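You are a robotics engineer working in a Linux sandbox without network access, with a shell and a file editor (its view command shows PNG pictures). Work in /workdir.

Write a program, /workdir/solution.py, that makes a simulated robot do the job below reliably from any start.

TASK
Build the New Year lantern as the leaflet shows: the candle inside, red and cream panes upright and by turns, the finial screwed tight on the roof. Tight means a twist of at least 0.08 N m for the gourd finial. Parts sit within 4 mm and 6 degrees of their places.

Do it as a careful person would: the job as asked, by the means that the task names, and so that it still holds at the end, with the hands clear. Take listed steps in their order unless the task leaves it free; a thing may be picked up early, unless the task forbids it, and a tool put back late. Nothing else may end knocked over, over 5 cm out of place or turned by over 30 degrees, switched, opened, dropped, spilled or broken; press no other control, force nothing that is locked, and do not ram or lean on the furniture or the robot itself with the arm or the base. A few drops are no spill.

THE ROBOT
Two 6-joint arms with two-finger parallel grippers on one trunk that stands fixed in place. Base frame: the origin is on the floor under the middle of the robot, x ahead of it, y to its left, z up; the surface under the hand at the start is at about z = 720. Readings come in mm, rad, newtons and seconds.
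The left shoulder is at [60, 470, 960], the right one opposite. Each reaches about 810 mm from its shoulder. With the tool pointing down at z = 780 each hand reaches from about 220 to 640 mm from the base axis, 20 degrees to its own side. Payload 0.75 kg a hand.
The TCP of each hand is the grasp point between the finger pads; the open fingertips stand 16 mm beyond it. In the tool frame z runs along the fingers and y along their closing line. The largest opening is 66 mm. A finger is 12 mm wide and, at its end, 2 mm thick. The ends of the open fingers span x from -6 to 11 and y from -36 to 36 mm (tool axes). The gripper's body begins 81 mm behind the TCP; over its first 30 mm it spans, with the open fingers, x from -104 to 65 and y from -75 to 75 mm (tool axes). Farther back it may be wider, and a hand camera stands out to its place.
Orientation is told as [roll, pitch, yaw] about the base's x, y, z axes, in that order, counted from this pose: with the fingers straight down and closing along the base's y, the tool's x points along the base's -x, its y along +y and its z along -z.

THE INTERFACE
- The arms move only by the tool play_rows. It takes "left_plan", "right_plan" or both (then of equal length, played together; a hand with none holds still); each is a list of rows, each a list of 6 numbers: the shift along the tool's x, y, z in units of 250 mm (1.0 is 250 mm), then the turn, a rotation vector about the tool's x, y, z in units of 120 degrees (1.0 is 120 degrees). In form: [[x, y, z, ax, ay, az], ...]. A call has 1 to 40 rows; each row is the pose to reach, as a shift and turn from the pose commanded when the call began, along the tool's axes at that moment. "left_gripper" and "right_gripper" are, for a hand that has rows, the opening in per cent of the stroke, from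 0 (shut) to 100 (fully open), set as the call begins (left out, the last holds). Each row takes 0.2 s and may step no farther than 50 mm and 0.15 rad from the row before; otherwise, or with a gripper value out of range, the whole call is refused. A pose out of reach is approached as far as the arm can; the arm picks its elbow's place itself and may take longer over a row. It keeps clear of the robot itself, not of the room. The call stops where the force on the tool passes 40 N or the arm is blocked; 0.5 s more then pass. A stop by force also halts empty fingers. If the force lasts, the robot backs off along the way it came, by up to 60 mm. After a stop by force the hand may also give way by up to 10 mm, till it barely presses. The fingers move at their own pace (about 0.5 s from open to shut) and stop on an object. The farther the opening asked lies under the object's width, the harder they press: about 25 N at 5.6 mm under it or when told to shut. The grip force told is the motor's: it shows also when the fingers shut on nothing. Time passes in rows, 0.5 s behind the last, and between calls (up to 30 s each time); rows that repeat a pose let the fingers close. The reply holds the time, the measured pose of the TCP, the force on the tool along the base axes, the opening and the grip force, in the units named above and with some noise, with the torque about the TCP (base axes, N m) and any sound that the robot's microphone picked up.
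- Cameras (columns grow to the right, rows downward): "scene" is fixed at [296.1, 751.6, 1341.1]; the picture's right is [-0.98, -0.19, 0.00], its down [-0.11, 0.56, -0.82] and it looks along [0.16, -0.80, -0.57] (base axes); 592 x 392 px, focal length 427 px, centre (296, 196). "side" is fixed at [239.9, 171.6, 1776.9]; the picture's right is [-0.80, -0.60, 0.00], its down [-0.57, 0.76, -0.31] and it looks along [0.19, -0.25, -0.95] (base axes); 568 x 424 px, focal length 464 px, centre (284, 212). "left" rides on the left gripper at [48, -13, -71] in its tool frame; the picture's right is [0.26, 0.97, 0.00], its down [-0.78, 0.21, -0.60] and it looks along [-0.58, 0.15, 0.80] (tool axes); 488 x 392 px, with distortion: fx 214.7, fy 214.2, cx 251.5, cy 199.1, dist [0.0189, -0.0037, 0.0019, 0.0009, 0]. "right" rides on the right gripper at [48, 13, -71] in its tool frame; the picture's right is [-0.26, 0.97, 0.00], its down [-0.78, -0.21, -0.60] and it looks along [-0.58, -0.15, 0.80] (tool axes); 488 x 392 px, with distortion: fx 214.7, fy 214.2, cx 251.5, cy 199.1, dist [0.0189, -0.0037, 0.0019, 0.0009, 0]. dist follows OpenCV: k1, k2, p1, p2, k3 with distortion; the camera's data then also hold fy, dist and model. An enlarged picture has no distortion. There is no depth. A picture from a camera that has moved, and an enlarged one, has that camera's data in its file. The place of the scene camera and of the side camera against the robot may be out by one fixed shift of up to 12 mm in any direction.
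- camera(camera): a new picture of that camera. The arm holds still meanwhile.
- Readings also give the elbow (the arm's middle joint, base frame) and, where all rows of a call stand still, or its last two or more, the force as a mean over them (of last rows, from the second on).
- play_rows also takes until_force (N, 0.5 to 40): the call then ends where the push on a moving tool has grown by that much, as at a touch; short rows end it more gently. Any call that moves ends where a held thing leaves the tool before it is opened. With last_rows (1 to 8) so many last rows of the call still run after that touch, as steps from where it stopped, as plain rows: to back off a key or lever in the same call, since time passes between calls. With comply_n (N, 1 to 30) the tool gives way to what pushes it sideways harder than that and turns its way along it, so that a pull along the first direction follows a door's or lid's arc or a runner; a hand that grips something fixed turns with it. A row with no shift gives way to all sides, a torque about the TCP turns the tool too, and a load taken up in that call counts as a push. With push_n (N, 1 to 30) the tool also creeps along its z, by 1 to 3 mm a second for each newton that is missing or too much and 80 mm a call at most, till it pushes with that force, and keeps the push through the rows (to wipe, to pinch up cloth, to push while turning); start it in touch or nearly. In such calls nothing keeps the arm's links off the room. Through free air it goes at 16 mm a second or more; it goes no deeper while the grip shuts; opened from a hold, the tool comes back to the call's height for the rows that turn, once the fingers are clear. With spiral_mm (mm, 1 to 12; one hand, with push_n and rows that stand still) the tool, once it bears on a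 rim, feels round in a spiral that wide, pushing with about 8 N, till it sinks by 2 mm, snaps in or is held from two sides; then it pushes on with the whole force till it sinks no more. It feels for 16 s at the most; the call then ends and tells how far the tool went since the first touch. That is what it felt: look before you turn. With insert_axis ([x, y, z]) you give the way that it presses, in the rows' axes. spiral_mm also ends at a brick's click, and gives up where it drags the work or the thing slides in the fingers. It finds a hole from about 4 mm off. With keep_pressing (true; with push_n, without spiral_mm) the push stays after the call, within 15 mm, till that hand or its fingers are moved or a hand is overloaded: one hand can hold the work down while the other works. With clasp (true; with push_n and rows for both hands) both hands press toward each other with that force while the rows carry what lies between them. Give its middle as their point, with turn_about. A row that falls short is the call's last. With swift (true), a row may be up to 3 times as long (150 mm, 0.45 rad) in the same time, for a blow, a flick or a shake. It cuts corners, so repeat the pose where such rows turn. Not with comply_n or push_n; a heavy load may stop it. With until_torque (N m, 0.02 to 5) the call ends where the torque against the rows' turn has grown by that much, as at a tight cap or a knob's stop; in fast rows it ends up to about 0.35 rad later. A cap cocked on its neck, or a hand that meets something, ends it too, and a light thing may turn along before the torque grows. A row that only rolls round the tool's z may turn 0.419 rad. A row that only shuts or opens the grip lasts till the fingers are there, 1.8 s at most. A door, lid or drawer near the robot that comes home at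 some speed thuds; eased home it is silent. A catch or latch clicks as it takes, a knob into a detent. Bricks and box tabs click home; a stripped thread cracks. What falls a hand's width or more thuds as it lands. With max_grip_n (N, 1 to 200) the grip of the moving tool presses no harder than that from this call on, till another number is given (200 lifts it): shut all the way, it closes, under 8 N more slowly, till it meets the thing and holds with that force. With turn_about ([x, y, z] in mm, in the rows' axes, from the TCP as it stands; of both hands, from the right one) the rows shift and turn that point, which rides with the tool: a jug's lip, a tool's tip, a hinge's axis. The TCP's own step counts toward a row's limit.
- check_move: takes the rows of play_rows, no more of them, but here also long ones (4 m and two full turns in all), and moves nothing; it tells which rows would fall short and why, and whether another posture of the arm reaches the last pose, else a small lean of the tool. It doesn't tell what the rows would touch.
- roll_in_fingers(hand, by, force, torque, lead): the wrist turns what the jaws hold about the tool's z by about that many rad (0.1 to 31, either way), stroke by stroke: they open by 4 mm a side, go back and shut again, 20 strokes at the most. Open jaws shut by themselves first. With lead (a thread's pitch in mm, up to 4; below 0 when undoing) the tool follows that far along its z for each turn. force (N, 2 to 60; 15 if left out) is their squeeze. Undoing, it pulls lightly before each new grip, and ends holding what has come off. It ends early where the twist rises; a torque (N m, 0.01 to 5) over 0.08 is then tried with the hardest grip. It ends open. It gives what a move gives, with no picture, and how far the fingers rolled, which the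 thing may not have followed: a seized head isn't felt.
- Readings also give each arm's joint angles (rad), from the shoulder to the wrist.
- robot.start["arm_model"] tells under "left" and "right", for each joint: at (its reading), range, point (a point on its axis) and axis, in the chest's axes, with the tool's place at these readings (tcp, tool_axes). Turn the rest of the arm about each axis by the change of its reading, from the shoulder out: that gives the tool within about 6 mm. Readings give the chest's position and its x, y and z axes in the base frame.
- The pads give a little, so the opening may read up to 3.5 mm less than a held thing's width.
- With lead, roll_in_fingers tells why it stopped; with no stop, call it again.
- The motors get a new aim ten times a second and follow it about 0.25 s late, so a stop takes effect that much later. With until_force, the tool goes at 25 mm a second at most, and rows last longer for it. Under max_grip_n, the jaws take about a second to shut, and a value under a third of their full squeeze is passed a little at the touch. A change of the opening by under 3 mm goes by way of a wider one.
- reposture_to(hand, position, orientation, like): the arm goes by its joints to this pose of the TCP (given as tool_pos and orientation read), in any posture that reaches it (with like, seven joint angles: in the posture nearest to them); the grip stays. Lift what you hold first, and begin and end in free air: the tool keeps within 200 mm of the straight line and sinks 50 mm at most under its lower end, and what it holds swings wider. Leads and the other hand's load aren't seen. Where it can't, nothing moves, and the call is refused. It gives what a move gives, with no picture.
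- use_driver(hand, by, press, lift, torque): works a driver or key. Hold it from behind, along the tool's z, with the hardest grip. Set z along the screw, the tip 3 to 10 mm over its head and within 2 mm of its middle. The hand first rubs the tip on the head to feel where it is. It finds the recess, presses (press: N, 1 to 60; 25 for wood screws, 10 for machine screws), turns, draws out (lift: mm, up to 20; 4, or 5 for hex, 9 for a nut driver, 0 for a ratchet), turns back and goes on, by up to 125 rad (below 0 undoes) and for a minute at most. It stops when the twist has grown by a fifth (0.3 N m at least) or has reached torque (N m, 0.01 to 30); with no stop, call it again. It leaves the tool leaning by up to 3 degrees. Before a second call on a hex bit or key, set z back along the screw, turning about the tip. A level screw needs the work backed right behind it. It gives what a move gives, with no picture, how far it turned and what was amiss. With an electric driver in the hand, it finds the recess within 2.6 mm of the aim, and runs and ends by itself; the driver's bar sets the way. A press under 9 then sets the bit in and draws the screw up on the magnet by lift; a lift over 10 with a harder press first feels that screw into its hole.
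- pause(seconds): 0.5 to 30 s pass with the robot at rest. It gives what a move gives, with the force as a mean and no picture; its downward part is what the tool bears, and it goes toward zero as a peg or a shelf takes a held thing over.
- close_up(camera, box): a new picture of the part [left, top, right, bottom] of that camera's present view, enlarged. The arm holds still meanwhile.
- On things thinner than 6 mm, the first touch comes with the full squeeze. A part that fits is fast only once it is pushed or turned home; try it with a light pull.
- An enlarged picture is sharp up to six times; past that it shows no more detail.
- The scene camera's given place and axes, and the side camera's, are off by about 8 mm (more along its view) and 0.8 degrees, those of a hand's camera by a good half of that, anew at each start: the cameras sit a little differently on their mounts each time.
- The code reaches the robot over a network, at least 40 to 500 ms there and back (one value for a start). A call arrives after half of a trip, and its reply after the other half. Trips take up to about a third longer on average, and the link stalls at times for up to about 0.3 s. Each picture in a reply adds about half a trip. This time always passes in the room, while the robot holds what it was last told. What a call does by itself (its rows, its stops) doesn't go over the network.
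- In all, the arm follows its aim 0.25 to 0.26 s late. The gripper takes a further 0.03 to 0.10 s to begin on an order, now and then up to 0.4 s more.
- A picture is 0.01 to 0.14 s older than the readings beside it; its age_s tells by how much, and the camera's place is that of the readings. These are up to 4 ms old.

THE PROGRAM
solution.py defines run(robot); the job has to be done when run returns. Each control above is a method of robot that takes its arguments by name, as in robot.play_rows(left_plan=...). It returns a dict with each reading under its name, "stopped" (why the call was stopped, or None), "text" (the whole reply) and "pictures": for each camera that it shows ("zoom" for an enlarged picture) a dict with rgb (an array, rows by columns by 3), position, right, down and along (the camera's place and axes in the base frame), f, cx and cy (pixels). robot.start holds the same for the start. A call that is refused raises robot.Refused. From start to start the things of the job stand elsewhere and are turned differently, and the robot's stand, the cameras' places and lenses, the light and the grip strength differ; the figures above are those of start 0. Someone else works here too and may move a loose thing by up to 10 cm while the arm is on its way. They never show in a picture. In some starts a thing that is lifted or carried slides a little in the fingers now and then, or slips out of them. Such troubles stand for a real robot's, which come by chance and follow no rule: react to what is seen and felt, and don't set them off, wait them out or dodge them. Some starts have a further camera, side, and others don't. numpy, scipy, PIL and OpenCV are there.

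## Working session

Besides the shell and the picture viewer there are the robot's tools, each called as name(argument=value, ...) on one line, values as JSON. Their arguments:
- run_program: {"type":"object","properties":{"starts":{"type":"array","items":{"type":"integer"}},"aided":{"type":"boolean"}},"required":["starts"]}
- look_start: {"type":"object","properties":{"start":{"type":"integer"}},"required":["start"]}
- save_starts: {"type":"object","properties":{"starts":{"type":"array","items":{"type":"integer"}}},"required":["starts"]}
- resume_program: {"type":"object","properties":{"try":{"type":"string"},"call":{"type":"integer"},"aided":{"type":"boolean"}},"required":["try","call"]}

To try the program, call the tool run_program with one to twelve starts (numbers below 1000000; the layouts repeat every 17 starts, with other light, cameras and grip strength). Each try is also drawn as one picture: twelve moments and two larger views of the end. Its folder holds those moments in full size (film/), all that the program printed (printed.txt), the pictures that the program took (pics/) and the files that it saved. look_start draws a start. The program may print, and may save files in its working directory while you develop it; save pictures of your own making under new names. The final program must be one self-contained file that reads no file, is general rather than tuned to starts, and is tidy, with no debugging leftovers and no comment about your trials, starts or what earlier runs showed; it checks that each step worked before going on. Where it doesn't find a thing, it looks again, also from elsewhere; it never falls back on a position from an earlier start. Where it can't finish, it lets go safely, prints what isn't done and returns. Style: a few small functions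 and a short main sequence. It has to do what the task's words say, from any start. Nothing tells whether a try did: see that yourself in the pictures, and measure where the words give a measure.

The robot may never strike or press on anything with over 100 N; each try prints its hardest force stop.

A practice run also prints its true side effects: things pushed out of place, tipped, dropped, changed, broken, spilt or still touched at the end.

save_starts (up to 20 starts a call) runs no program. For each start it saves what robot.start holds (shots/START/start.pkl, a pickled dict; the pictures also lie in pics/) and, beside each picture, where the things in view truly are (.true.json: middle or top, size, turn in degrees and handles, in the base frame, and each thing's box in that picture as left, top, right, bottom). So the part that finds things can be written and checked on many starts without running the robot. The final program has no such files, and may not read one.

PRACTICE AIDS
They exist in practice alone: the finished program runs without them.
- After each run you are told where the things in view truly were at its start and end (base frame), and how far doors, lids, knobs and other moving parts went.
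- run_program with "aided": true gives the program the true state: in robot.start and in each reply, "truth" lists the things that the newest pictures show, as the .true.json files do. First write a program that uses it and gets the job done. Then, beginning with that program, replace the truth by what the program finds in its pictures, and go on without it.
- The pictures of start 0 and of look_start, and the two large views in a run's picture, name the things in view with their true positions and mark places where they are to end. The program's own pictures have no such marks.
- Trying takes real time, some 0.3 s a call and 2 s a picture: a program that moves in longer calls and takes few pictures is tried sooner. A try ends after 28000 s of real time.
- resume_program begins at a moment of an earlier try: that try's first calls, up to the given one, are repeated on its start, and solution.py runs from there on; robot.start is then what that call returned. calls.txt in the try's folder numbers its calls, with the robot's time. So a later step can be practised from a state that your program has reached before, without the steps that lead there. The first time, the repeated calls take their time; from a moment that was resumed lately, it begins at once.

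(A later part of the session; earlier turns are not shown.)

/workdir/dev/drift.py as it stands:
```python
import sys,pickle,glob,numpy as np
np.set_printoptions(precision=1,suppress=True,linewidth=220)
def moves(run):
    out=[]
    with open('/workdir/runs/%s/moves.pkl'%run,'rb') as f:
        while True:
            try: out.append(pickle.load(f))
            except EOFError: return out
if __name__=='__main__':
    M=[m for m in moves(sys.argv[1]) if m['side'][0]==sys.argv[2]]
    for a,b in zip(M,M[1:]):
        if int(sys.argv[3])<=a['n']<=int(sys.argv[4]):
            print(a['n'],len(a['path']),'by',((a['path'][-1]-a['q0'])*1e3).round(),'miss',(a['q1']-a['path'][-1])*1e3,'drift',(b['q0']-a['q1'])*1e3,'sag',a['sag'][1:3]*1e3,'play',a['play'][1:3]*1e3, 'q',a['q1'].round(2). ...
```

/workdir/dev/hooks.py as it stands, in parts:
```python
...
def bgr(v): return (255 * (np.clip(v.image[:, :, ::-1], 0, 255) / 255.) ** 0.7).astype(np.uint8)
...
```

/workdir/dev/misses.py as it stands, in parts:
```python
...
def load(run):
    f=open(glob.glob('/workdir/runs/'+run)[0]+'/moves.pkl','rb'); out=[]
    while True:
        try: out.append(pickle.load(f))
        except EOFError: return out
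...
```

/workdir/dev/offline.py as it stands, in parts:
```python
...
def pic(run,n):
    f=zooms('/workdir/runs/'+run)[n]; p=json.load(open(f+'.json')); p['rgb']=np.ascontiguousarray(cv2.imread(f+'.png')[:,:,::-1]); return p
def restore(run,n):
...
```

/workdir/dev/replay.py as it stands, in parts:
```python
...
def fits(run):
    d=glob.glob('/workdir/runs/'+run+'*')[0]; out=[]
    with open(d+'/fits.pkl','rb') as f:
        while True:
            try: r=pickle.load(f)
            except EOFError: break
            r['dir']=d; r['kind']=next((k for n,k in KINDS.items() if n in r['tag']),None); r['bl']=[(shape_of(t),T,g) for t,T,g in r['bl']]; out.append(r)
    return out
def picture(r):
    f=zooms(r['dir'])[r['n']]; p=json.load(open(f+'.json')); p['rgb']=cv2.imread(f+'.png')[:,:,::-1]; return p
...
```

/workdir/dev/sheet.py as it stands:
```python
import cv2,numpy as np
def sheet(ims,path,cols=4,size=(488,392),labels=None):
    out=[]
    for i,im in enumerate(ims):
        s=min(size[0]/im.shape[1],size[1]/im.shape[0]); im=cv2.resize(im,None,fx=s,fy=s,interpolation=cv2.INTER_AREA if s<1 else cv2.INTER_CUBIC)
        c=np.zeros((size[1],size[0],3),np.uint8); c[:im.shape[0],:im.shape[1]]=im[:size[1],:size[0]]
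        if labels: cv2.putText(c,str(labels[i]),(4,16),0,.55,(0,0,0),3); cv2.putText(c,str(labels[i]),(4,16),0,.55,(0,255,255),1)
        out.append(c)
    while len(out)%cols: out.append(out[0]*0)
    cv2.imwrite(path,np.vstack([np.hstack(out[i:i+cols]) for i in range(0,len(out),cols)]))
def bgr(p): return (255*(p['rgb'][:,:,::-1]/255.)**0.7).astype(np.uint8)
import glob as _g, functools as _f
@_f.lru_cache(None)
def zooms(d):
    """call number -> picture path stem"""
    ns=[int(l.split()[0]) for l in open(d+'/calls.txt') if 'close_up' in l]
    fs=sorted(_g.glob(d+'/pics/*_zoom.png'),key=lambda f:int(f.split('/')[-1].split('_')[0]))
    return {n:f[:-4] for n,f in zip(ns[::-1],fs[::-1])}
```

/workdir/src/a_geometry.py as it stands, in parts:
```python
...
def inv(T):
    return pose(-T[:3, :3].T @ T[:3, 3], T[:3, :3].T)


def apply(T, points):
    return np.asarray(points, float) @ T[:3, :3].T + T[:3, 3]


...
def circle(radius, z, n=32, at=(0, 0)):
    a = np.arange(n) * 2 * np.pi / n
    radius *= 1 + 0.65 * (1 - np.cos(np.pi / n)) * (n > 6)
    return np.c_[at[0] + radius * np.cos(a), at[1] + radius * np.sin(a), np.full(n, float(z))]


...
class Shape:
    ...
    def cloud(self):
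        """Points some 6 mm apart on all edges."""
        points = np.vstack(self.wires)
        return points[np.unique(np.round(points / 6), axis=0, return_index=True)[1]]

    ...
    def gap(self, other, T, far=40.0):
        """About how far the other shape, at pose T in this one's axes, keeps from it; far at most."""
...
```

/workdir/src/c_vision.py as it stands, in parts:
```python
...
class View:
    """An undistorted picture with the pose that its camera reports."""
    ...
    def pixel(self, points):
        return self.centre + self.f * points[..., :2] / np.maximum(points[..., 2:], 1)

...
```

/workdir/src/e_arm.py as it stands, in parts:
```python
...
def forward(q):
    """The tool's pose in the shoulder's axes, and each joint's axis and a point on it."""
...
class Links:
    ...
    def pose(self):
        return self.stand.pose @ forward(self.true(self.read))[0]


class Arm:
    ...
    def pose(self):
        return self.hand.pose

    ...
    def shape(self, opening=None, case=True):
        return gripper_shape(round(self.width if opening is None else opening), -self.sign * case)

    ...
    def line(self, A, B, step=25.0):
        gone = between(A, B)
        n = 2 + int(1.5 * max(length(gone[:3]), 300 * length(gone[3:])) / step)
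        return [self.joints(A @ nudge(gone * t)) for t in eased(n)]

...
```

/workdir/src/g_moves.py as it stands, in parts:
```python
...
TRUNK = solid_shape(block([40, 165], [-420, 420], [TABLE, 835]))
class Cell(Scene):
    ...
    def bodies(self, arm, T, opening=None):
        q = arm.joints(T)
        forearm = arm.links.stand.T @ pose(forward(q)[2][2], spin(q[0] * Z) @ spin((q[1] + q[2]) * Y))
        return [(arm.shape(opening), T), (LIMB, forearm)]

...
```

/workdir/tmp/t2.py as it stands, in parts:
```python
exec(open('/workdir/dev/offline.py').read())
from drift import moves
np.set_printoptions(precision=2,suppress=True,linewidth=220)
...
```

```bash
cd /workdir; cat > tmp/t3.py <<'E'
exec(open('/workdir/dev/offline.py').read())
from drift import moves
for run,n,st in ('019_start1',62,None),('019_start2',68,None),('019_start9',63,None),('019_start9',64,None):
    st=max(k for k in [int(f.split('_')[-1][:-4]) for f in glob.glob('runs/%s/state_*'%run)] if k<=n)
    s=restore(run,st); m=next(m for m in moves(run) if m['n']==n); arm=s.right
    for q in m['path'][-1],m['q1']:
        T=arm.shoulder@forward(q)[0]; pts=apply(T,arm.shape(14).cloud); low=pts[pts[:,0]<200]
        print(run,q,T[:3,3],'gap',[round(sh.gap(TRUNK,inv(S),80),1) for sh,S in ((arm.shape(14),T),s.bodies(arm,T)[1])],'nearest',pts[np.argmin(np.maximum(pts[:,0]-165,pts[:,2]-835))], 'in tool',arm.shape(14).cloud[np.argmin(np.maximum(pts[:,0]-165,pts[:,2]-835))])
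# least trunk gap over all moves that went through
for run in sorted(glob.glob('runs/019_*')):
    run=run.split('/')[1]; s=restore(run,7) if os.path.exists('runs/%s/state_7.pkl'%run) else s; out=[]
    for m in moves(run):
        arm=getattr(s,m['side']); T=arm.shoulder@forward(m['q1'])[0]
        if T[0,3]<300 and T[2,3]<900: out.append((round(arm.shape(14).gap(TRUNK,inv(T),80),1),m['n'],m['side'][0]))
    print(run,sorted(out)[:4])
s=restore('019_start11',168); ims=[]
from replay import fits
E
sed -i 's/^from replay import fits//; s/^from drift import moves/from drift import moves; import os/' tmp/t3.py; python3 tmp/t3.py
cat > tmp/t4.py <<'E'
exec(open('/workdir/dev/replay.py').read())
F=fits('019_start11'); ims=[]
import pickle
B=None
for r in F:
    if r['n'] in (179,189,190,180) and 'base' in r['tag']:
        p=picture(r); v=View(p,None)
        basepose=pose((275,-60,720))
        import re
        st=pickle.load(open(r['dir']+'/state_168.pkl','rb')); Tb=st['frames'][8]['T']
        cam=Tb@inv(r['out'][0]); print(r['n'],cam[:3,3],Tb[:3,3])
        im=bgr(p)
        for x,z,c in (165,835,(0,255,0)),(165,800,(0,255,255)),(180,835,(255,0,255)):
            P=apply(inv(cam),np.c_[np.full(200,x),np.linspace(-250,150,200),np.full(200,z)])
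            for u in v.pixel(P[P[:,2]>5]): cv2.circle(im,(int(u[0]),int(u[1])),2,c,-1)
        ims.append(im)
sheet(ims,'tmp/ov.png',4)
E
python3 tmp/t4.py
```

```text
019_start1 [ 1.3  0.8  1.8 -1.1  0.6  2.2] [ 273.3 -111.5  760. ] gap [np.float64(-0.5), np.float64(52.4)] nearest [164.5 -94.  800. ] in tool [ 65.  26. -94.]
019_start1 [ 1.3  0.8  1.8 -1.1  0.6  2.2] [ 279.6 -109.6  756.2] gap [np.float64(5.8), np.float64(47.4)] nearest [170.8 -91.7 795.8] in tool [ 65.  26. -94.]
019_start2 [ 1.3  0.8  1.8 -1.2  0.7  2.3] [ 274.8 -111.1  765.4] gap [np.float64(0.9), np.float64(54.0)] nearest [165.9 -89.4 803.1] in tool [ 65.  26. -94.]
019_start2 [ 1.3  0.8  1.8 -1.2  0.7  2.3] [ 279.7 -112.6  762.4] gap [np.float64(6.3), np.float64(51.6)] nearest [171.3 -89.6 800.7] in tool [ 65.  26. -94.]
019_start9 [ 1.3  0.8  1.5 -0.7  0.5  1.2] [245.4  -3.2 765.9] gap [np.float64(-15.3), np.float64(57.9)] nearest [149.7 -35.  817.1] in tool [ 65.   26.  -88.8]
019_start9 [ 1.3  0.9  1.5 -0.6  0.5  1.1] [262.6  12.3 762.2] gap [np.float64(1.8), np.float64(57.0)] nearest [166.8 -25.6 818.1] in tool [ 65.  26. -94.]
019_start9 [ 1.3  0.9  1.5 -0.7  0.5  1.3] [245.3  -3.2 762.8] gap [np.float64(-16.2), np.float64(56.3)] nearest [147.7 -36.1 818.8] in tool [ 65.  26. -94.]
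019_start9 [ 1.3  0.9  1.5 -0.6  0.5  1.1] [260.5  13.3 764.5] gap [np.float64(-0.4), np.float64(57.6)] nearest [164.6 -24.6 820.2] in tool [ 65.  26. -94.]
019_start1 [(np.float64(4.4), 63, 'r'), (np.float64(5.8), 62, 'r'), (np.float64(5.8), 65, 'r'), (np.float64(30.4), 186, 'l')]
019_start11 [(np.float64(20.8), 63, 'r'), (np.float64(21.2), 64, 'r'), (np.float64(22.1), 66, 'r'), (np.float64(32.5), 184, 'l')]
019_start13 [(np.float64(9.8), 70, 'r'), (np.float64(14.5), 67, 'r'), (np.float64(14.6), 68, 'r'), (np.float64(31.9), 187, 'l')]
019_start14 [(np.float64(32.0), 305, 'r'), (np.float64(33.1), 88, 'l'), (np.float64(34.1), 91, 'l'), (np.float64(34.5), 97, 'l')]
019_start2 [(np.float64(4.4), 69, 'r'), (np.float64(6.3), 68, 'r'), (np.float64(6.6), 71, 'r'), (np.float64(29.2), 194, 'l')]
019_start3 [(np.float64(14.8), 64, 'r'), (np.float64(15.0), 65, 'r'), (np.float64(15.4), 67, 'r'), (np.float64(30.3), 185, 'l')]
019_start4 []
019_start5 [(np.float64(30.2), 93, 'l'), (np.float64(30.5), 206, 'l'), (np.float64(31.5), 315, 'r'), (np.float64(33.4), 90, 'l')]
019_start6 [(np.float64(10.8), 69, 'r'), (np.float64(10.9), 68, 'r'), (np.float64(13.3), 71, 'r'), (np.float64(33.3), 178, 'l')]
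019_start7 [(np.float64(25.0), 329, 'r'), (np.float64(25.2), 331, 'r'), (np.float64(25.5), 333, 'r'), (np.float64(28.6), 322, 'r')]
019_start8 [(np.float64(5.1), 64, 'r'), (np.float64(6.7), 61, 'r'), (np.float64(6.8), 62, 'r'), (np.float64(27.4), 181, 'l')]
019_start9 [(np.float64(-0.4), 64, 'r'), (np.float64(1.8), 63, 'r'), (np.float64(19.8), 66, 'r')]
179 [118.34 -73.2  946.83] [273.82 -60.2  719.92]
180 [ 132.54 -283.07 1006.15] [273.82 -60.2  719.92]
189 [122.7  -71.78 939.75] [273.82 -60.2  719.92]
190 [ 132.47 -283.06 1006.23] [273.82 -60.2  719.92]
```

View /workdir/tmp/ov.png

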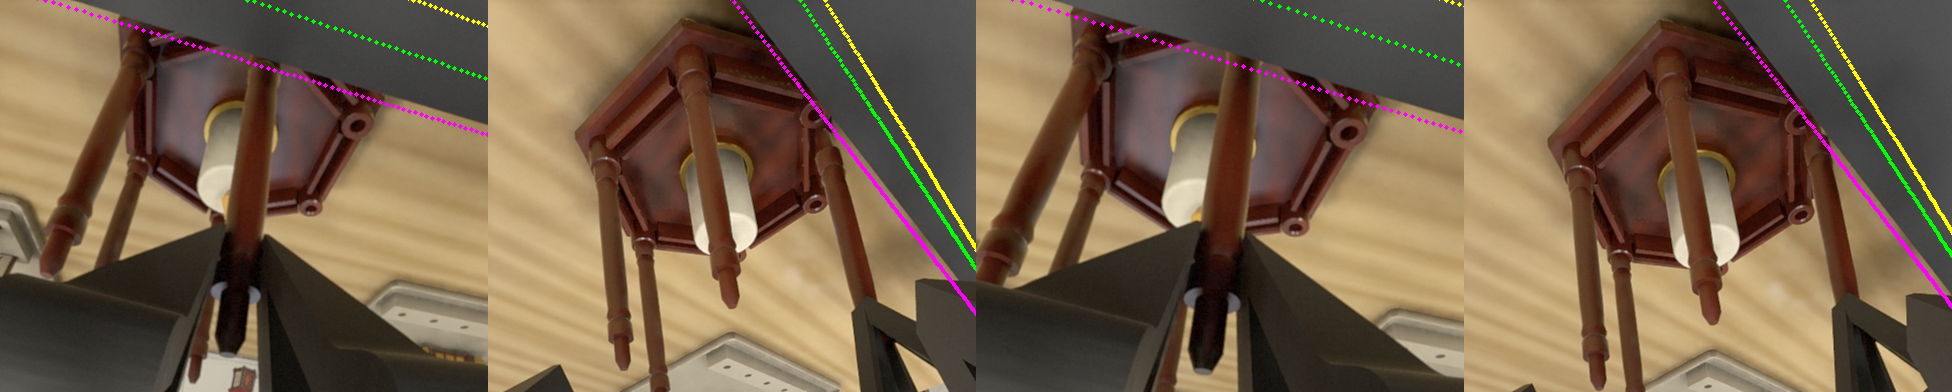

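```bash
cd /workdir; for s in 5 7 14; do echo == $s; cat runs/019_start$s/printed.txt | tail -5 | cut -c1-300; grep "FINIAL on\|TRUE lantern roof\|TRUE lantern base" runs/019_start$s/log.txt | tail -9 | cut -c1-200;  grep -A1 "FITTED.*\(pane\|crown\|roof\)" runs/019_start$s/log.txt | grep -v "^--" | cut -c1-150; done; ls runs/019_start5 | grep -v state_
```

```text
== 5
[653 1275 2837] FINIAL on roof [ 0.07 -0.08 71.43] lean 0.3 hand [-1.17  1.35 93.57] roof [-0.1 -0.4  0.4] [  0.1   0.  118.8] base yaw 33.9
[653 1275 2837]       TRUE lantern base [276.0, -62.0, 739.0] yaw 94.0 tilt 0 [720.0, 758.0]
[653 1275 2837]       TRUE lantern roof [276.0, -62.0, 918.0] yaw -28.0 tilt 0 [877.0, 958.0]
[661 1292 2865] FINIAL on roof [ 0.11 -0.05 70.63] lean 0.5 hand [-1.92  0.46 92.07] roof [-0.1 -0.1  0.4] [  0.1   0.1 120. ] base yaw 34.8
[661 1292 2865]       TRUE lantern base [276.0, -62.0, 739.0] yaw 94.0 tilt 0 [720.0, 758.0]
[661 1292 2865]       TRUE lantern roof [276.0, -61.0, 918.0] yaw -25.0 tilt 0 [877.0, 958.0]
[676 1321 2923] FINIAL on roof [ 0.15 -0.04 70.1 ] lean 0.3 hand [-0.91  0.19 93.93] roof [-0.  -0.1  0.4] [  0.1   0.1 118.8] base yaw 34.8
[676 1321 2923]       TRUE lantern base [276.0, -62.0, 739.0] yaw 94.0 tilt 0 [720.0, 758.0]
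[676 1321 2923]       TRUE lantern roof [276.0, -62.0, 918.0] yaw -27.0 tilt 0 [877.0, 958.0]
[269 517 1116] FITTED red pane9 at [299.93  -7.79 801.1 ] in host [51.77 31.24 19.89] off 1.2 lean 2.0
[269 517 1116]       TRUE red lantern pane [301.0, -9.0, 802.0] yaw -26.0 tilt 2 [740.0, 864.0]
[294 567 1223] FITTED red pane8 at [ 307.12 -108.71  802.23] in host [ -0.24 -60.4   20.67] off 0.3 lean 2.0
[294 567 1223]       TRUE red lantern pane [308.0, -111.0, 802.0] yaw -146.0 tilt 3 [740.0, 864.0]
[320 620 1337] FITTED red pane10 at [212.12 -65.41 801.27] in host [-52.59  30.39  19.58] off 0.1 lean 2.2
[320 620 1337]       TRUE red lantern pane [213.0, -64.0, 802.0] yaw -86.0 tilt 2 [740.0, 864.0]
[350 673 1457] FITTED cream pane13 at [335.84 -55.68 802.51] in host [ 51.98 -30.04  21.19] off 0.6 lean 1.0
[350 673 1457]       TRUE cream lantern pane [337.0, -58.0, 802.0] yaw -86.0 tilt 1 [740.0, 864.0]
[381 731 1591] FITTED cream pane11 at [242.41 -12.69 802.79] in host [-0.4  61.65 21.47] off 1.1 lean 4.1
[381 731 1591]       TRUE cream lantern pane [244.0, -15.0, 802.0] yaw -146.0 tilt 4 [740.0, 864.0]
[410 777 1709] FITTED cream pane11 at [242.7  -12.53 802.73] in host [-0.02 61.58 21.44] off 1.0 lean 4.1
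[410 777 1709]       TRUE cream lantern pane [244.0, -15.0, 802.0] yaw -146.0 tilt 4 [740.0, 864.0]
[432 813 1805] FITTED cream pane11 at [242.38 -11.84 802.75] in host [ 0.05 61.46 21.41] off 0.8 lean 3.4
[432 813 1805]       TRUE cream lantern pane [244.0, -14.0, 802.0] yaw -146.0 tilt 3 [740.0, 864.0]
[456 864 1933] FITTED cream pane12 at [ 246.18 -117.77  802.6 ] in host [-52.16 -29.75  21.11] off 0.7 lean 4.1
[456 864 1933]       TRUE cream lantern pane [247.0, -120.0, 802.0] yaw 154.0 tilt 4 [740.0, 864.0]
[529 987 2172] FITTED cream pane12 at [ 247.52 -112.99  802.9 ] in host [-52.96 -30.28  21.29] off 0.5 lean 1.4
[529 987 2172]       TRUE cream lantern pane [248.0, -114.0, 802.0] yaw -26.0 tilt 1 [740.0, 864.0]
[549 1033 2295] FITTED crown14 at [275.03 -60.8  876.96] in host [ -0.29  -0.71 148.52] off 0.8 lean 0.1
[549 1033 2295]       TRUE lantern crown [276.0, -63.0, 877.0] yaw -146.0 tilt 0 [868.0, 886.0]
[568 1078 2405] FITTED roof15 at [274.71 -60.58 918.02] in host [-0.4  -0.43  9.55] off 0.6 lean 0.2
[568 1078 2405]       TRUE lantern roof [275.0, -63.0, 918.0] yaw -27.0 tilt 0 [877.0, 958.0]
== 7
[749 1250 2865] FINIAL on roof [ 0.39  0.07 71.04] lean 0.6 hand [ 0.07 -1.69 91.9 ] roof [ 0.4 -0.2  0.3] [  0.    0.1 118.7] base yaw 30.6
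[749 1250 2865]       TRUE lantern base [269.0, -65.0, 739.0] yaw -29.0 tilt 0 [720.0, 758.0]
[749 1250 2865]       TRUE lantern roof [270.0, -65.0, 918.0] yaw -151.0 tilt 0 [877.0, 958.0]
[760 1272 2917] FINIAL on roof [ 0.39  0.07 70.41] lean 0.7 hand [-0.54 -1.64 92.62] roof [ 0.3 -0.1  0.4] [  0.    0.1 118.7] base yaw 30.6
[760 1272 2917]       TRUE lantern base [269.0, -65.0, 739.0] yaw -29.0 tilt 0 [720.0, 758.0]
[760 1272 2917]       TRUE lantern roof [269.0, -65.0, 918.0] yaw -151.0 tilt 0 [877.0, 958.0]
[776 1294 2963] FINIAL on roof [ 0.2   0.07 69.93] lean 0.6 hand [-2.38 -2.19 92.04] roof [0.5 0.1 0.4] [  0.1   0.1 120.1] base yaw 31.7
[776 1294 2963]       TRUE lantern base [269.0, -65.0, 739.0] yaw -29.0 tilt 0 [720.0, 758.0]
[776 1294 2963]       TRUE lantern roof [270.0, -64.0, 918.0] yaw -149.0 tilt 0 [877.0, 958.0]
[287 504 1109] FITTED red pane9 at [305.18  -8.48 801.62] in host [52.87 29.67 20.5 ] off 0.7 lean 0.5
[287 504 1109]       TRUE red lantern pane [299.0, -11.0, 802.0] yaw -28.0 tilt 0 [740.0, 864.0]
[327 566 1273] FITTED red pane8 at [211.36 -65.17 801.78] in host [-52.79  30.47  20.66] off 0.3 lean 3.2
[327 566 1273]       TRUE red lantern pane [205.0, -68.0, 802.0] yaw -88.0 tilt 3 [740.0, 864.0]
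[354 608 1374] FITTED red pane8 at [218.58 -65.23 801.78] in host [-53.56  30.29  20.7 ] off 1.1 lean 4.0
[354 608 1374]       TRUE red lantern pane [212.0, -68.0, 802.0] yaw -88.0 tilt 4 [740.0, 864.0]
[391 660 1499] FITTED red pane8 at [218.15 -65.28 801.74] in host [-53.47  30.11  20.59] off 1.0 lean 3.2
[391 660 1499]       TRUE red lantern pane [212.0, -68.0, 802.0] yaw -88.0 tilt 3 [740.0, 864.0]
[418 712 1622] FITTED red pane10 at [ 307.33 -112.82  801.93] in host [ -0.69 -60.59  20.62] off 0.7 lean 0.6
[418 712 1622]       TRUE red lantern pane [300.0, -115.0, 802.0] yaw -148.0 tilt 1 [740.0, 864.0]
[508 815 1942] FITTED cream pane13 at [332.44 -61.2  801.29] in host [ 52.13 -30.38  20.25] off 0.4 lean 3.8
[508 815 1942]       TRUE cream lantern pane [326.0, -64.0, 802.0] yaw -88.0 tilt 4 [740.0, 864.0]
[534 852 2004] FITTED cream pane13 at [335.75 -61.13 802.47] in host [ 52.51 -30.32  21.26] off 0.0 lean 0.7
[534 852 2004]       TRUE cream lantern pane [329.0, -65.0, 802.0] yaw -89.0 tilt 1 [740.0, 864.0]
[561 901 2089] FITTED cream pane11 at [243.65 -10.52 802.2 ] in host [-0.07 60.75 21.03] off 0.1 lean 0.6
[561 901 2089]       TRUE cream lantern pane [237.0, -13.0, 802.0] yaw -149.0 tilt 1 [740.0, 864.0]
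[594 955 2235] FITTED cream pane12 at [ 248.73 -116.35  802.25] in host [-52.6  -31.21  20.91] off 0.9 lean 1.2
[594 955 2235]       TRUE cream lantern pane [242.0, -118.0, 802.0] yaw -29.0 tilt 1 [740.0, 864.0]
[619 1005 2374] FITTED crown14 at [275.35 -62.14 876.82] in host [ -0.28   0.72 148.56] off 0.8 lean 0.1
[619 1005 2374]       TRUE lantern crown [268.0, -64.0, 877.0] yaw 31.0 tilt 0 [868.0, 886.0]
[653 1061 2522] FITTED roof15 at [275.15 -63.08 917.71] in host [ 0.38 -0.74  9.45] off 0.8 lean 0.1
[653 1061 2522]       TRUE lantern roof [268.0, -65.0, 918.0] yaw -149.0 tilt 0 [877.0, 958.0]
== 14
SLIPPED crown14 437
[602 918 2216] FINIAL on roof [ 0.44  0.08 71.22] lean 0.4 hand [-0.94 -0.3  91.98] roof [0.5 0.4 0. ] [  0.    0.1 178.7] base yaw 34.4
[602 918 2216]       TRUE lantern base [279.0, -66.0, 739.0] yaw -145.0 tilt 0 [720.0, 758.0]
[602 918 2216]       TRUE lantern roof [279.0, -66.0, 918.0] yaw -27.0 tilt 0 [877.0, 958.0]
[610 930 2271] FINIAL on roof [ 0.42  0.06 70.44] lean 0.5 hand [-1.22 -0.71 92.4 ] roof [0.5 0.5 0. ] [ -0.    0.1 178.7] base yaw 34.3
[610 930 2271]       TRUE lantern base [279.0, -66.0, 739.0] yaw -145.0 tilt 0 [720.0, 758.0]
[610 930 2271]       TRUE lantern roof [279.0, -66.0, 918.0] yaw -27.0 tilt 0 [877.0, 958.0]
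[626 948 2340] FINIAL on roof [ 0.34  0.01 69.74] lean 0.4 hand [-0.95 -0.95 91.39] roof [0.8 0.3 0. ] [  0.1   0.  179.8] base yaw 35.3
[626 948 2340]       TRUE lantern base [279.0, -66.0, 739.0] yaw -145.0 tilt 0 [720.0, 758.0]
[626 948 2340]       TRUE lantern roof [278.0, -67.0, 918.0] yaw -25.0 tilt 0 [877.0, 958.0]
[263 402 946] FITTED red pane9 at [305.62  -5.48 802.07] in host [52.52 29.29 20.61] off 1.0 lean 2.9
[263 402 946]       TRUE red lantern pane [306.0, -9.0, 802.0] yaw -24.0 tilt 3 [740.0, 864.0]
[287 442 1039] FITTED red pane8 at [ 313.51 -112.57  802.21] in host [ -0.98 -60.09  20.54] off 1.1 lean 0.9
[287 442 1039]       TRUE red lantern pane [313.0, -117.0, 802.0] yaw -144.0 tilt 1 [740.0, 864.0]
[310 483 1133] FITTED red pane10 at [218.86 -68.7  802.61] in host [-52.49  30.23  20.97] off 0.1 lean 0.3
[310 483 1133]       TRUE red lantern pane [219.0, -72.0, 802.0] yaw -84.0 tilt 0 [740.0, 864.0]
[361 542 1288] FITTED cream pane13 at [339.83 -57.46 802.71] in host [ 52.57 -30.61  21.03] off 0.3 lean 0.6
[361 542 1288]       TRUE cream lantern pane [340.0, -61.0, 802.0] yaw -84.0 tilt 0 [740.0, 864.0]
[386 584 1389] FITTED cream pane11 at [244.72 -12.97 802.43] in host [ 0.72 60.46 20.82] off 0.7 lean 0.2
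[386 584 1389]       TRUE cream lantern pane [244.0, -16.0, 802.0] yaw -144.0 tilt 0 [740.0, 864.0]
[428 641 1530] FITTED cream pane12 at [ 256.34 -115.81  802.52] in host [-52.44 -31.1   20.84] off 0.8 lean 2.8
[428 641 1530]       TRUE cream lantern pane [256.0, -119.0, 802.0] yaw -24.0 tilt 3 [740.0, 864.0]
[460 698 1653] FITTED crown14 at [279.49 -62.67 877.16] in host [  0.17  -0.31 148.42] off 0.4 lean 0.1
[460 698 1653]       TRUE lantern crown [279.0, -66.0, 877.0] yaw -84.0 tilt 0 [868.0, 886.0]
[499 750 1793] FITTED roof15 at [278.66 -63.54 917.78] in host [ 0.88 -0.46  9.15] off 1.0 lean 0.1
[499 750 1793]       TRUE lantern roof [278.0, -67.0, 918.0] yaw -24.0 tilt 0 [877.0, 958.0]
calls.txt
film
film.png
fits.pkl
log.txt
moves.pkl
ov
pics
printed.txt
solution.py
```

```bash
cd /workdir; for s in 3 5 6 7 13 14; do echo == $s; awk '/ FIT .*pane/{p=1} / FIT (crown|roof|post)/{p=0} p' runs/019_start$s/log.txt | grep "release at\|  left \|grip r 22" | cut -c1-150 | paste - - - | sed 's/\[[0-9]* [0-9]* [0-9]*\]//g; s/  */ /g; s/grip r 22 width [0-9.]* force [0-9.]*//'; done
```

```text
== 3
 release at [ 0.6 -0.1 0.7] [-0.2 -0. -0.3]	  moved [ 0. -0.2 0.1] [ 0.1 -0.1 -0.4]	 left True [-0.4 0.2 0.2] [ 0. -0.3 0.1] middle [-0.71 0.22 0.16]
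 release at [-0.5 0.7 0.6] [ 0.3 -0. -0.2]	  moved [-0.1 -0.1 -0.2] [-0. 0. 0.]	 left True [0.5 0. 0. ] [-0.3 -0.8 -0.2] middle [-0.36 0.31 0.01]
 release at [-0.2 -0.8 1.3] [-0. 0.2 -0.1]	  moved [-0.7 0. -0.2] [ 0.1 -0.1 -0.1]	 left True [-0.3 -0.1 0.2] [ 0.2 1.1 -0.1] middle [ 0.94 -0.25 0.16]
 release at [-0.3 -1. 1.2] [-0.1 0.2 0.1]	  moved [-0.2 0.2 -0.2] [-0. 0. 0.]	 left True [-0.5 -0.3 0.7] [ 0. 1.3 -0.1] middle [ 0.91 -0.37 0.73]
 release at [-0.3 0.4 1.2] [ 0.1 0. -0. ]	  moved [-0.6 -0.3 -0.1] [ 0.1 -0.1 0. ]	 left True [0.2 0.6 0.8] [-0.2 0.3 0.1] middle [0.45 0.83 0.83]
== 5
 release at [ 0.3 -0.5 2.7] [-0. -0.2 -0. ]	  moved [ 0.1 -0.4 -0.2] [ 0.1 -0. -0. ]	 left True [-0.2 1.2 -0.1] [ 1.2 -1.7 0.5] middle [-1.97 -0.12 -0.15]
 release at [ 0.4 -0.8 0.8] [-0.2 -0.1 0.2]	  moved [-0.8 0.4 -0.1] [-0.1 -0.3 0. ]	 left True [-0.2 -0.2 0.7] [ 0.1 -2. 0.3] middle [-2.42 -0.31 0.63]
 release at [0.6 1. 1.3] [ 0.3 -0.1 -0.1]	  moved [ 0.1 -0.1 0. ] [ 0.1 0.1 -0. ]	 left True [-0.1 0. -0.4] [ 1.2 -1.9 -0.2] middle [-2.17 -1.22 -0.47]
 release at [ 0.3 -0.8 1.4] [-0. -0.1 -0.1]	  moved [-0.2 -0.2 -0.3] [-0. -0. -0.]	 left True [-0.6 -0. 1.2] [-0.2 1. -0.2] middle [0.51 0.15 1.18]
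 release at [-0.4 -0.3 1.6] [-0.1 0. -0.1]	  moved [0.2 0.1 0.1] [0. 0. 0.]	 left False [-1. -0.4 1.5] [-0. 4.1 0. ] middle [ 3.41 -0.36 1.31]
 release at [0. 0.4 2.1] [0.1 0.1 0. ]	  moved [ 0. 0.3 -0.1] [-0.1 0.1 0.1]	 left False [-1. -0. 1.4] [0. 4.1 0. ] middle [ 3.5 -0.02 1.28]
 release at [0.1 0.2 1.6] [-0.1 -0.1 -0. ]	  moved [ 0.2 0.3 -0.1] [-0.1 0. 0. ]	 left True [-0.8 0. 1.4] [-0. 3.4 0.1] middle [2.87 0.08 1.3 ]
 release at [-0.8 0.2 1.6] [ 0. 0. -0.]	  moved [0. 0.3 0.1] [-0.1 0. 0. ]	 left False [-0.6 -0.3 1.1] [-0.3 4.1 -0.1] middle [ 3.83 -0.01 0.96]
  moved [ 1.9 -1.4 0.1] [-0. -0. -0.]	 release at [ 0.5 -0.5 1.4] [ 0. -0.3 -0.2]	 grip r 22 width 21.8 force 0.0 moved [-0. -0.1 0.1] [ 0.1 -0. 0. ]
 left True [-0.4 0.3 1.3] [-0.6 1.3 0.2] middle [0.97 0.87 1.28]		
== 6
 release at [-0.7 -0.3 0.9] [-0. 0. -0.1]	  moved [ 0.4 -0.4 -0.4] [ 0.2 0.1 -0.2]	 left True [0.2 0. 0.5] [ 0.5 -2.8 -0.3] middle [-2.8 -0.55 0.47]
 release at [-0.1 -0.9 0.4] [-0.2 -0. 0. ]	  moved [-0.9 0.1 -0.1] [-0. -0.3 0. ]	 left True [-0.1 0. 0.3] [ 0.3 -0.4 0.2] middle [-0.51 -0.34 0.3 ]
 release at [ 0.1 -0.6 1.6] [-0. 0. 0.]	  moved [ 0.2 0.2 -0.1] [ 0. 0.1 -0. ]	 left True [ 0.2 -0.3 0.3] [ 0.2 0.3 -0.1] middle [ 0.52 -0.5 0.31]
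 release at [-0.1 -0.2 0.8] [ 0.1 -0. -0.2]	  moved [0. 0. 0.] [ 0. 0. -0.]	 left True [-0.1 -0.3 0.7] [-0.1 1.6 -0.1] middle [ 1.58 -0.24 0.66]
 release at [-0.1 0.1 0.9] [-0. 0. -0.1]	  moved [ 0. -0.4 0. ] [ 0.2 -0. -0.1]	 left True [0.3 0.1 0.8] [ 0.1 0.5 -0.1] middle [ 0.9 -0.03 0.8 ]
 release at [-0.2 1. 1.6] [ 0.1 -0.1 -0.1]	  moved [-0. -0. -0.1] [-0. -0. -0.]	 left True [ 0.3 -0.1 0.7] [ 0.6 0. -0. ] middle [ 0.31 -0.76 0.74]
== 7
 release at [0.2 0.4 1.4] [-0.1 -0.1 -0. ]	  moved [ 0.1 -0.3 -0. ] [ 0.1 -0. -0. ]	 left True [ 0. -0.7 0.5] [ 0.4 0.3 -0. ] middle [ 0.33 -1.21 0.49]
 release at [-1. 0.3 1.1] [ 0.2 0.1 -0.1]	  moved [ 0.1 -0.3 0. ] [ 0.1 -0. -0. ]	 left False [-0.3 -0. 0.7] [ 0.7 -3.2 -0.2] middle [-3.75 -0.73 0.56]
 release at [0. 0.3 1.8] [ 0.1 -0.1 0.1]	  moved [ 0.1 -0.2 -0.1] [ 0. 0.1 -0. ]	 left False [-0.9 -0.5 0.7] [0.5 3.9 0.1] middle [ 3.35 -1.03 0.55]
 release at [-0. 0.2 1.4] [ 0. -0.1 -0.2]	  moved [ 0. -0.1 0. ] [ 0. -0. -0.]	 left True [-0.7 -0.7 0.6] [0.5 3.2 0.2] middle [ 2.69 -1.18 0.49]
 release at [-0.2 0.3 1.2] [0.2 0.1 0.1]	  moved [-0.3 -0.4 -0.1] [ 0.2 -0.1 0.1]	 left True [-0. -0.7 0.6] [ 0.1 -0.6 0. ] middle [-0.7 -0.83 0.62]
 release at [1.2 0.8 1.8] [ 0.3 -0.2 -0.2]	  moved [0.2 0.2 0.2] [-0.1 -0.1 -0.1]	 left False [-0.3 -0.2 0.2] [ 1.1 -3.6 0.3] middle [-4.22 -1.4 0.11]
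 release at [0.9 0.5 1.9] [ 0. -0.1 0. ]	  moved [-0.1 0.1 -0.1] [ 0.1 -0.1 -0.1]	 left True [ 0. -0. 1.3] [ 0.1 -0.7 0.1] middle [-0.75 -0.12 1.25]
 release at [-0.2 0.4 2. ] [ 0.1 -0.1 0.1]	  moved [ 0.1 0.1 -0. ] [-0. 0. 0.]	 left True [-0.1 -0.1 1. ] [ 0. -0.6 0. ] middle [-0.77 -0.12 1.03]
 release at [0.4 0.1 1.5] [-0.1 -0.3 -0.1]	  moved [ 0. 0.3 -0.1] [-0.1 0. -0. ]	 left True [-0.5 -0.7 0.9] [0.6 1. 0.1] middle [ 0.53 -1.36 0.9 ]
== 13
 release at [-0.8 0. 0.7] [0.1 0.1 0.1]	  moved [ 0.2 -1.7 -0. ] [ 0.4 0.1 -0.1]	 left True [-0.7 -0.1 0.5] [-0.3 2. -0.1] middle [1.47 0.23 0.43]
 release at [-0.3 -0.2 0.6] [-0.1 -0. 0. ]	  moved [-0.6 0. -0.1] [ 0. -0.2 -0. ]	 left True [-0. 0. 0.3] [ 0.3 -0.4 0. ] middle [-0.5 -0.29 0.3 ]
  moved [ 0.6 2.3 -0.1] [ 0.2 0.1 -0. ]	 grip r 22 width 22.0 force 0.0 moved [ 0.8 2.2 -0.3] [0.1 0. 0. ]	 grip r 22 width 22.0 force 0.1 moved [ 0.5 1.7 -0.2] [ 0.2 0.1 -0. ]
  moved [ 0.9 1.7 -0.5] [0.2 0.1 0. ]	 release at [-0.9 0.9 0.7] [ 0. -0.1 -0.2]	 grip r 22 width 22.0 force 0.1 moved [-0.3 0.6 0.2] [-0.3 -0.1 -0.1]
 left True [-0.8 0.7 0.2] [-0.6 1.5 -0.2] middle [0.81 1.3 0.17]	 release at [ 0. -0.1 1.7] [-0. 0.1 0. ]	  moved [-0.4 0. -0.4] [-0. -0.1 -0.1]
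 left True [0.2 0. 0.5] [-0. -0.5 0.1] middle [-0.42 0.04 0.5 ]	  moved [ 0.6 1.5 -0.3] [ 0.1 0.1 -0. ]	 release at [-0.1 -0.9 1. ] [-0.1 0.1 -0. ]
  moved [-0.1 0.2 -0.1] [ 0. -0.1 -0. ]	 left True [ 0.8 -0.4 0.8] [ 0.1 1.4 -0. ] middle [ 2.27 -0.49 0.78]	
== 14
 release at [-0.2 -0.8 2.6] [-0.1 -0. -0.2]	  moved [ 0.1 -0. -1.6] [-0.2 -0. -0. ]	 left True [-0.5 -0.9 0.6] [ 0. 2.9 -0. ] middle [ 2.65 -0.93 0.53]
 release at [-0.2 -1.1 0.8] [0. 0.1 0. ]	  moved [-0.6 -0.3 -0.1] [ 0.2 -0.1 -0.1]	 left True [-0.5 -1. 0.5] [ 0.1 0.9 -0. ] middle [ 0.48 -1.05 0.53]
 release at [-0.8 -1. 0.5] [-0.2 0.3 0.1]	  moved [-0.8 -1. -0.2] [ 0.4 -0.2 -0. ]	 left True [ 0. -0.1 1. ] [0.3 0.1 0.1] middle [ 0.1 -0.43 0.97]
 release at [0. 0.7 1.4] [ 0.2 -0.1 0.1]	  moved [ 0.5 -0.2 0.1] [ 0.1 0.1 -0.1]	 left True [ 0.2 -0.2 1. ] [0.6 0.1 0.1] middle [ 0.33 -0.86 1.02]
 release at [0. 1.1 1.3] [ 0.2 -0. 0. ]	  moved [ 1.4 -1.1 1.4] [ 0.1 0.1 -0.1]	 left True [0.2 0.7 0.8] [-0. 0.2 0.2] middle [0.37 0.76 0.82]
 release at [ 0.5 -0.2 0.8] [0.1 0. 0. ]	  moved [ 0. -0. 0.2] [0.1 0. 0. ]	 left True [-0.3 -0.7 0.8] [0.4 2.7 0.2] middle [ 2.62 -1.11 0.76]
```

```bash
cd /workdir; cat > tmp/t5.py <<'E'
exec(open('/workdir/dev/offline.py').read())
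ims=[]
for run,n,side in ('019_start8',15,'right'),('019_start8',23,'right'),('019_start8',42,'left'),('019_start8',50,'left'):
    s=restore(run,n); p=pic(run,n+1); v=View(p,None); cam=getattr(s,side).camera.pose
    g=np.stack(np.meshgrid(np.arange(350,850,1.),np.arange(-300,300,1.)+(-250 if side=='right' else 300),[724.],indexing='ij'),-1)[:,:,0]
    uv=v.pixel(apply(inv(cam),g)).astype(np.float32); im=cv2.remap(bgr(p),uv[...,0],uv[...,1],cv2.INTER_CUBIC)
    for i in range(0,500,50): cv2.line(im,(0,i),(599,i),(0,255,0),1); cv2.putText(im,str(350+i),(2,i+12),0,.4,(0,0,255))
    for j in range(0,600,50): cv2.line(im,(j,0),(j,499),(0,255,0),1); cv2.putText(im,str(int(g[0,j,1])),(j+2,495),0,.4,(0,0,255))
    ims.append(im)
sheet(ims,'tmp/ov.png',2,(750,625))
E
python3 tmp/t5.py
```

```text
(no output)
```

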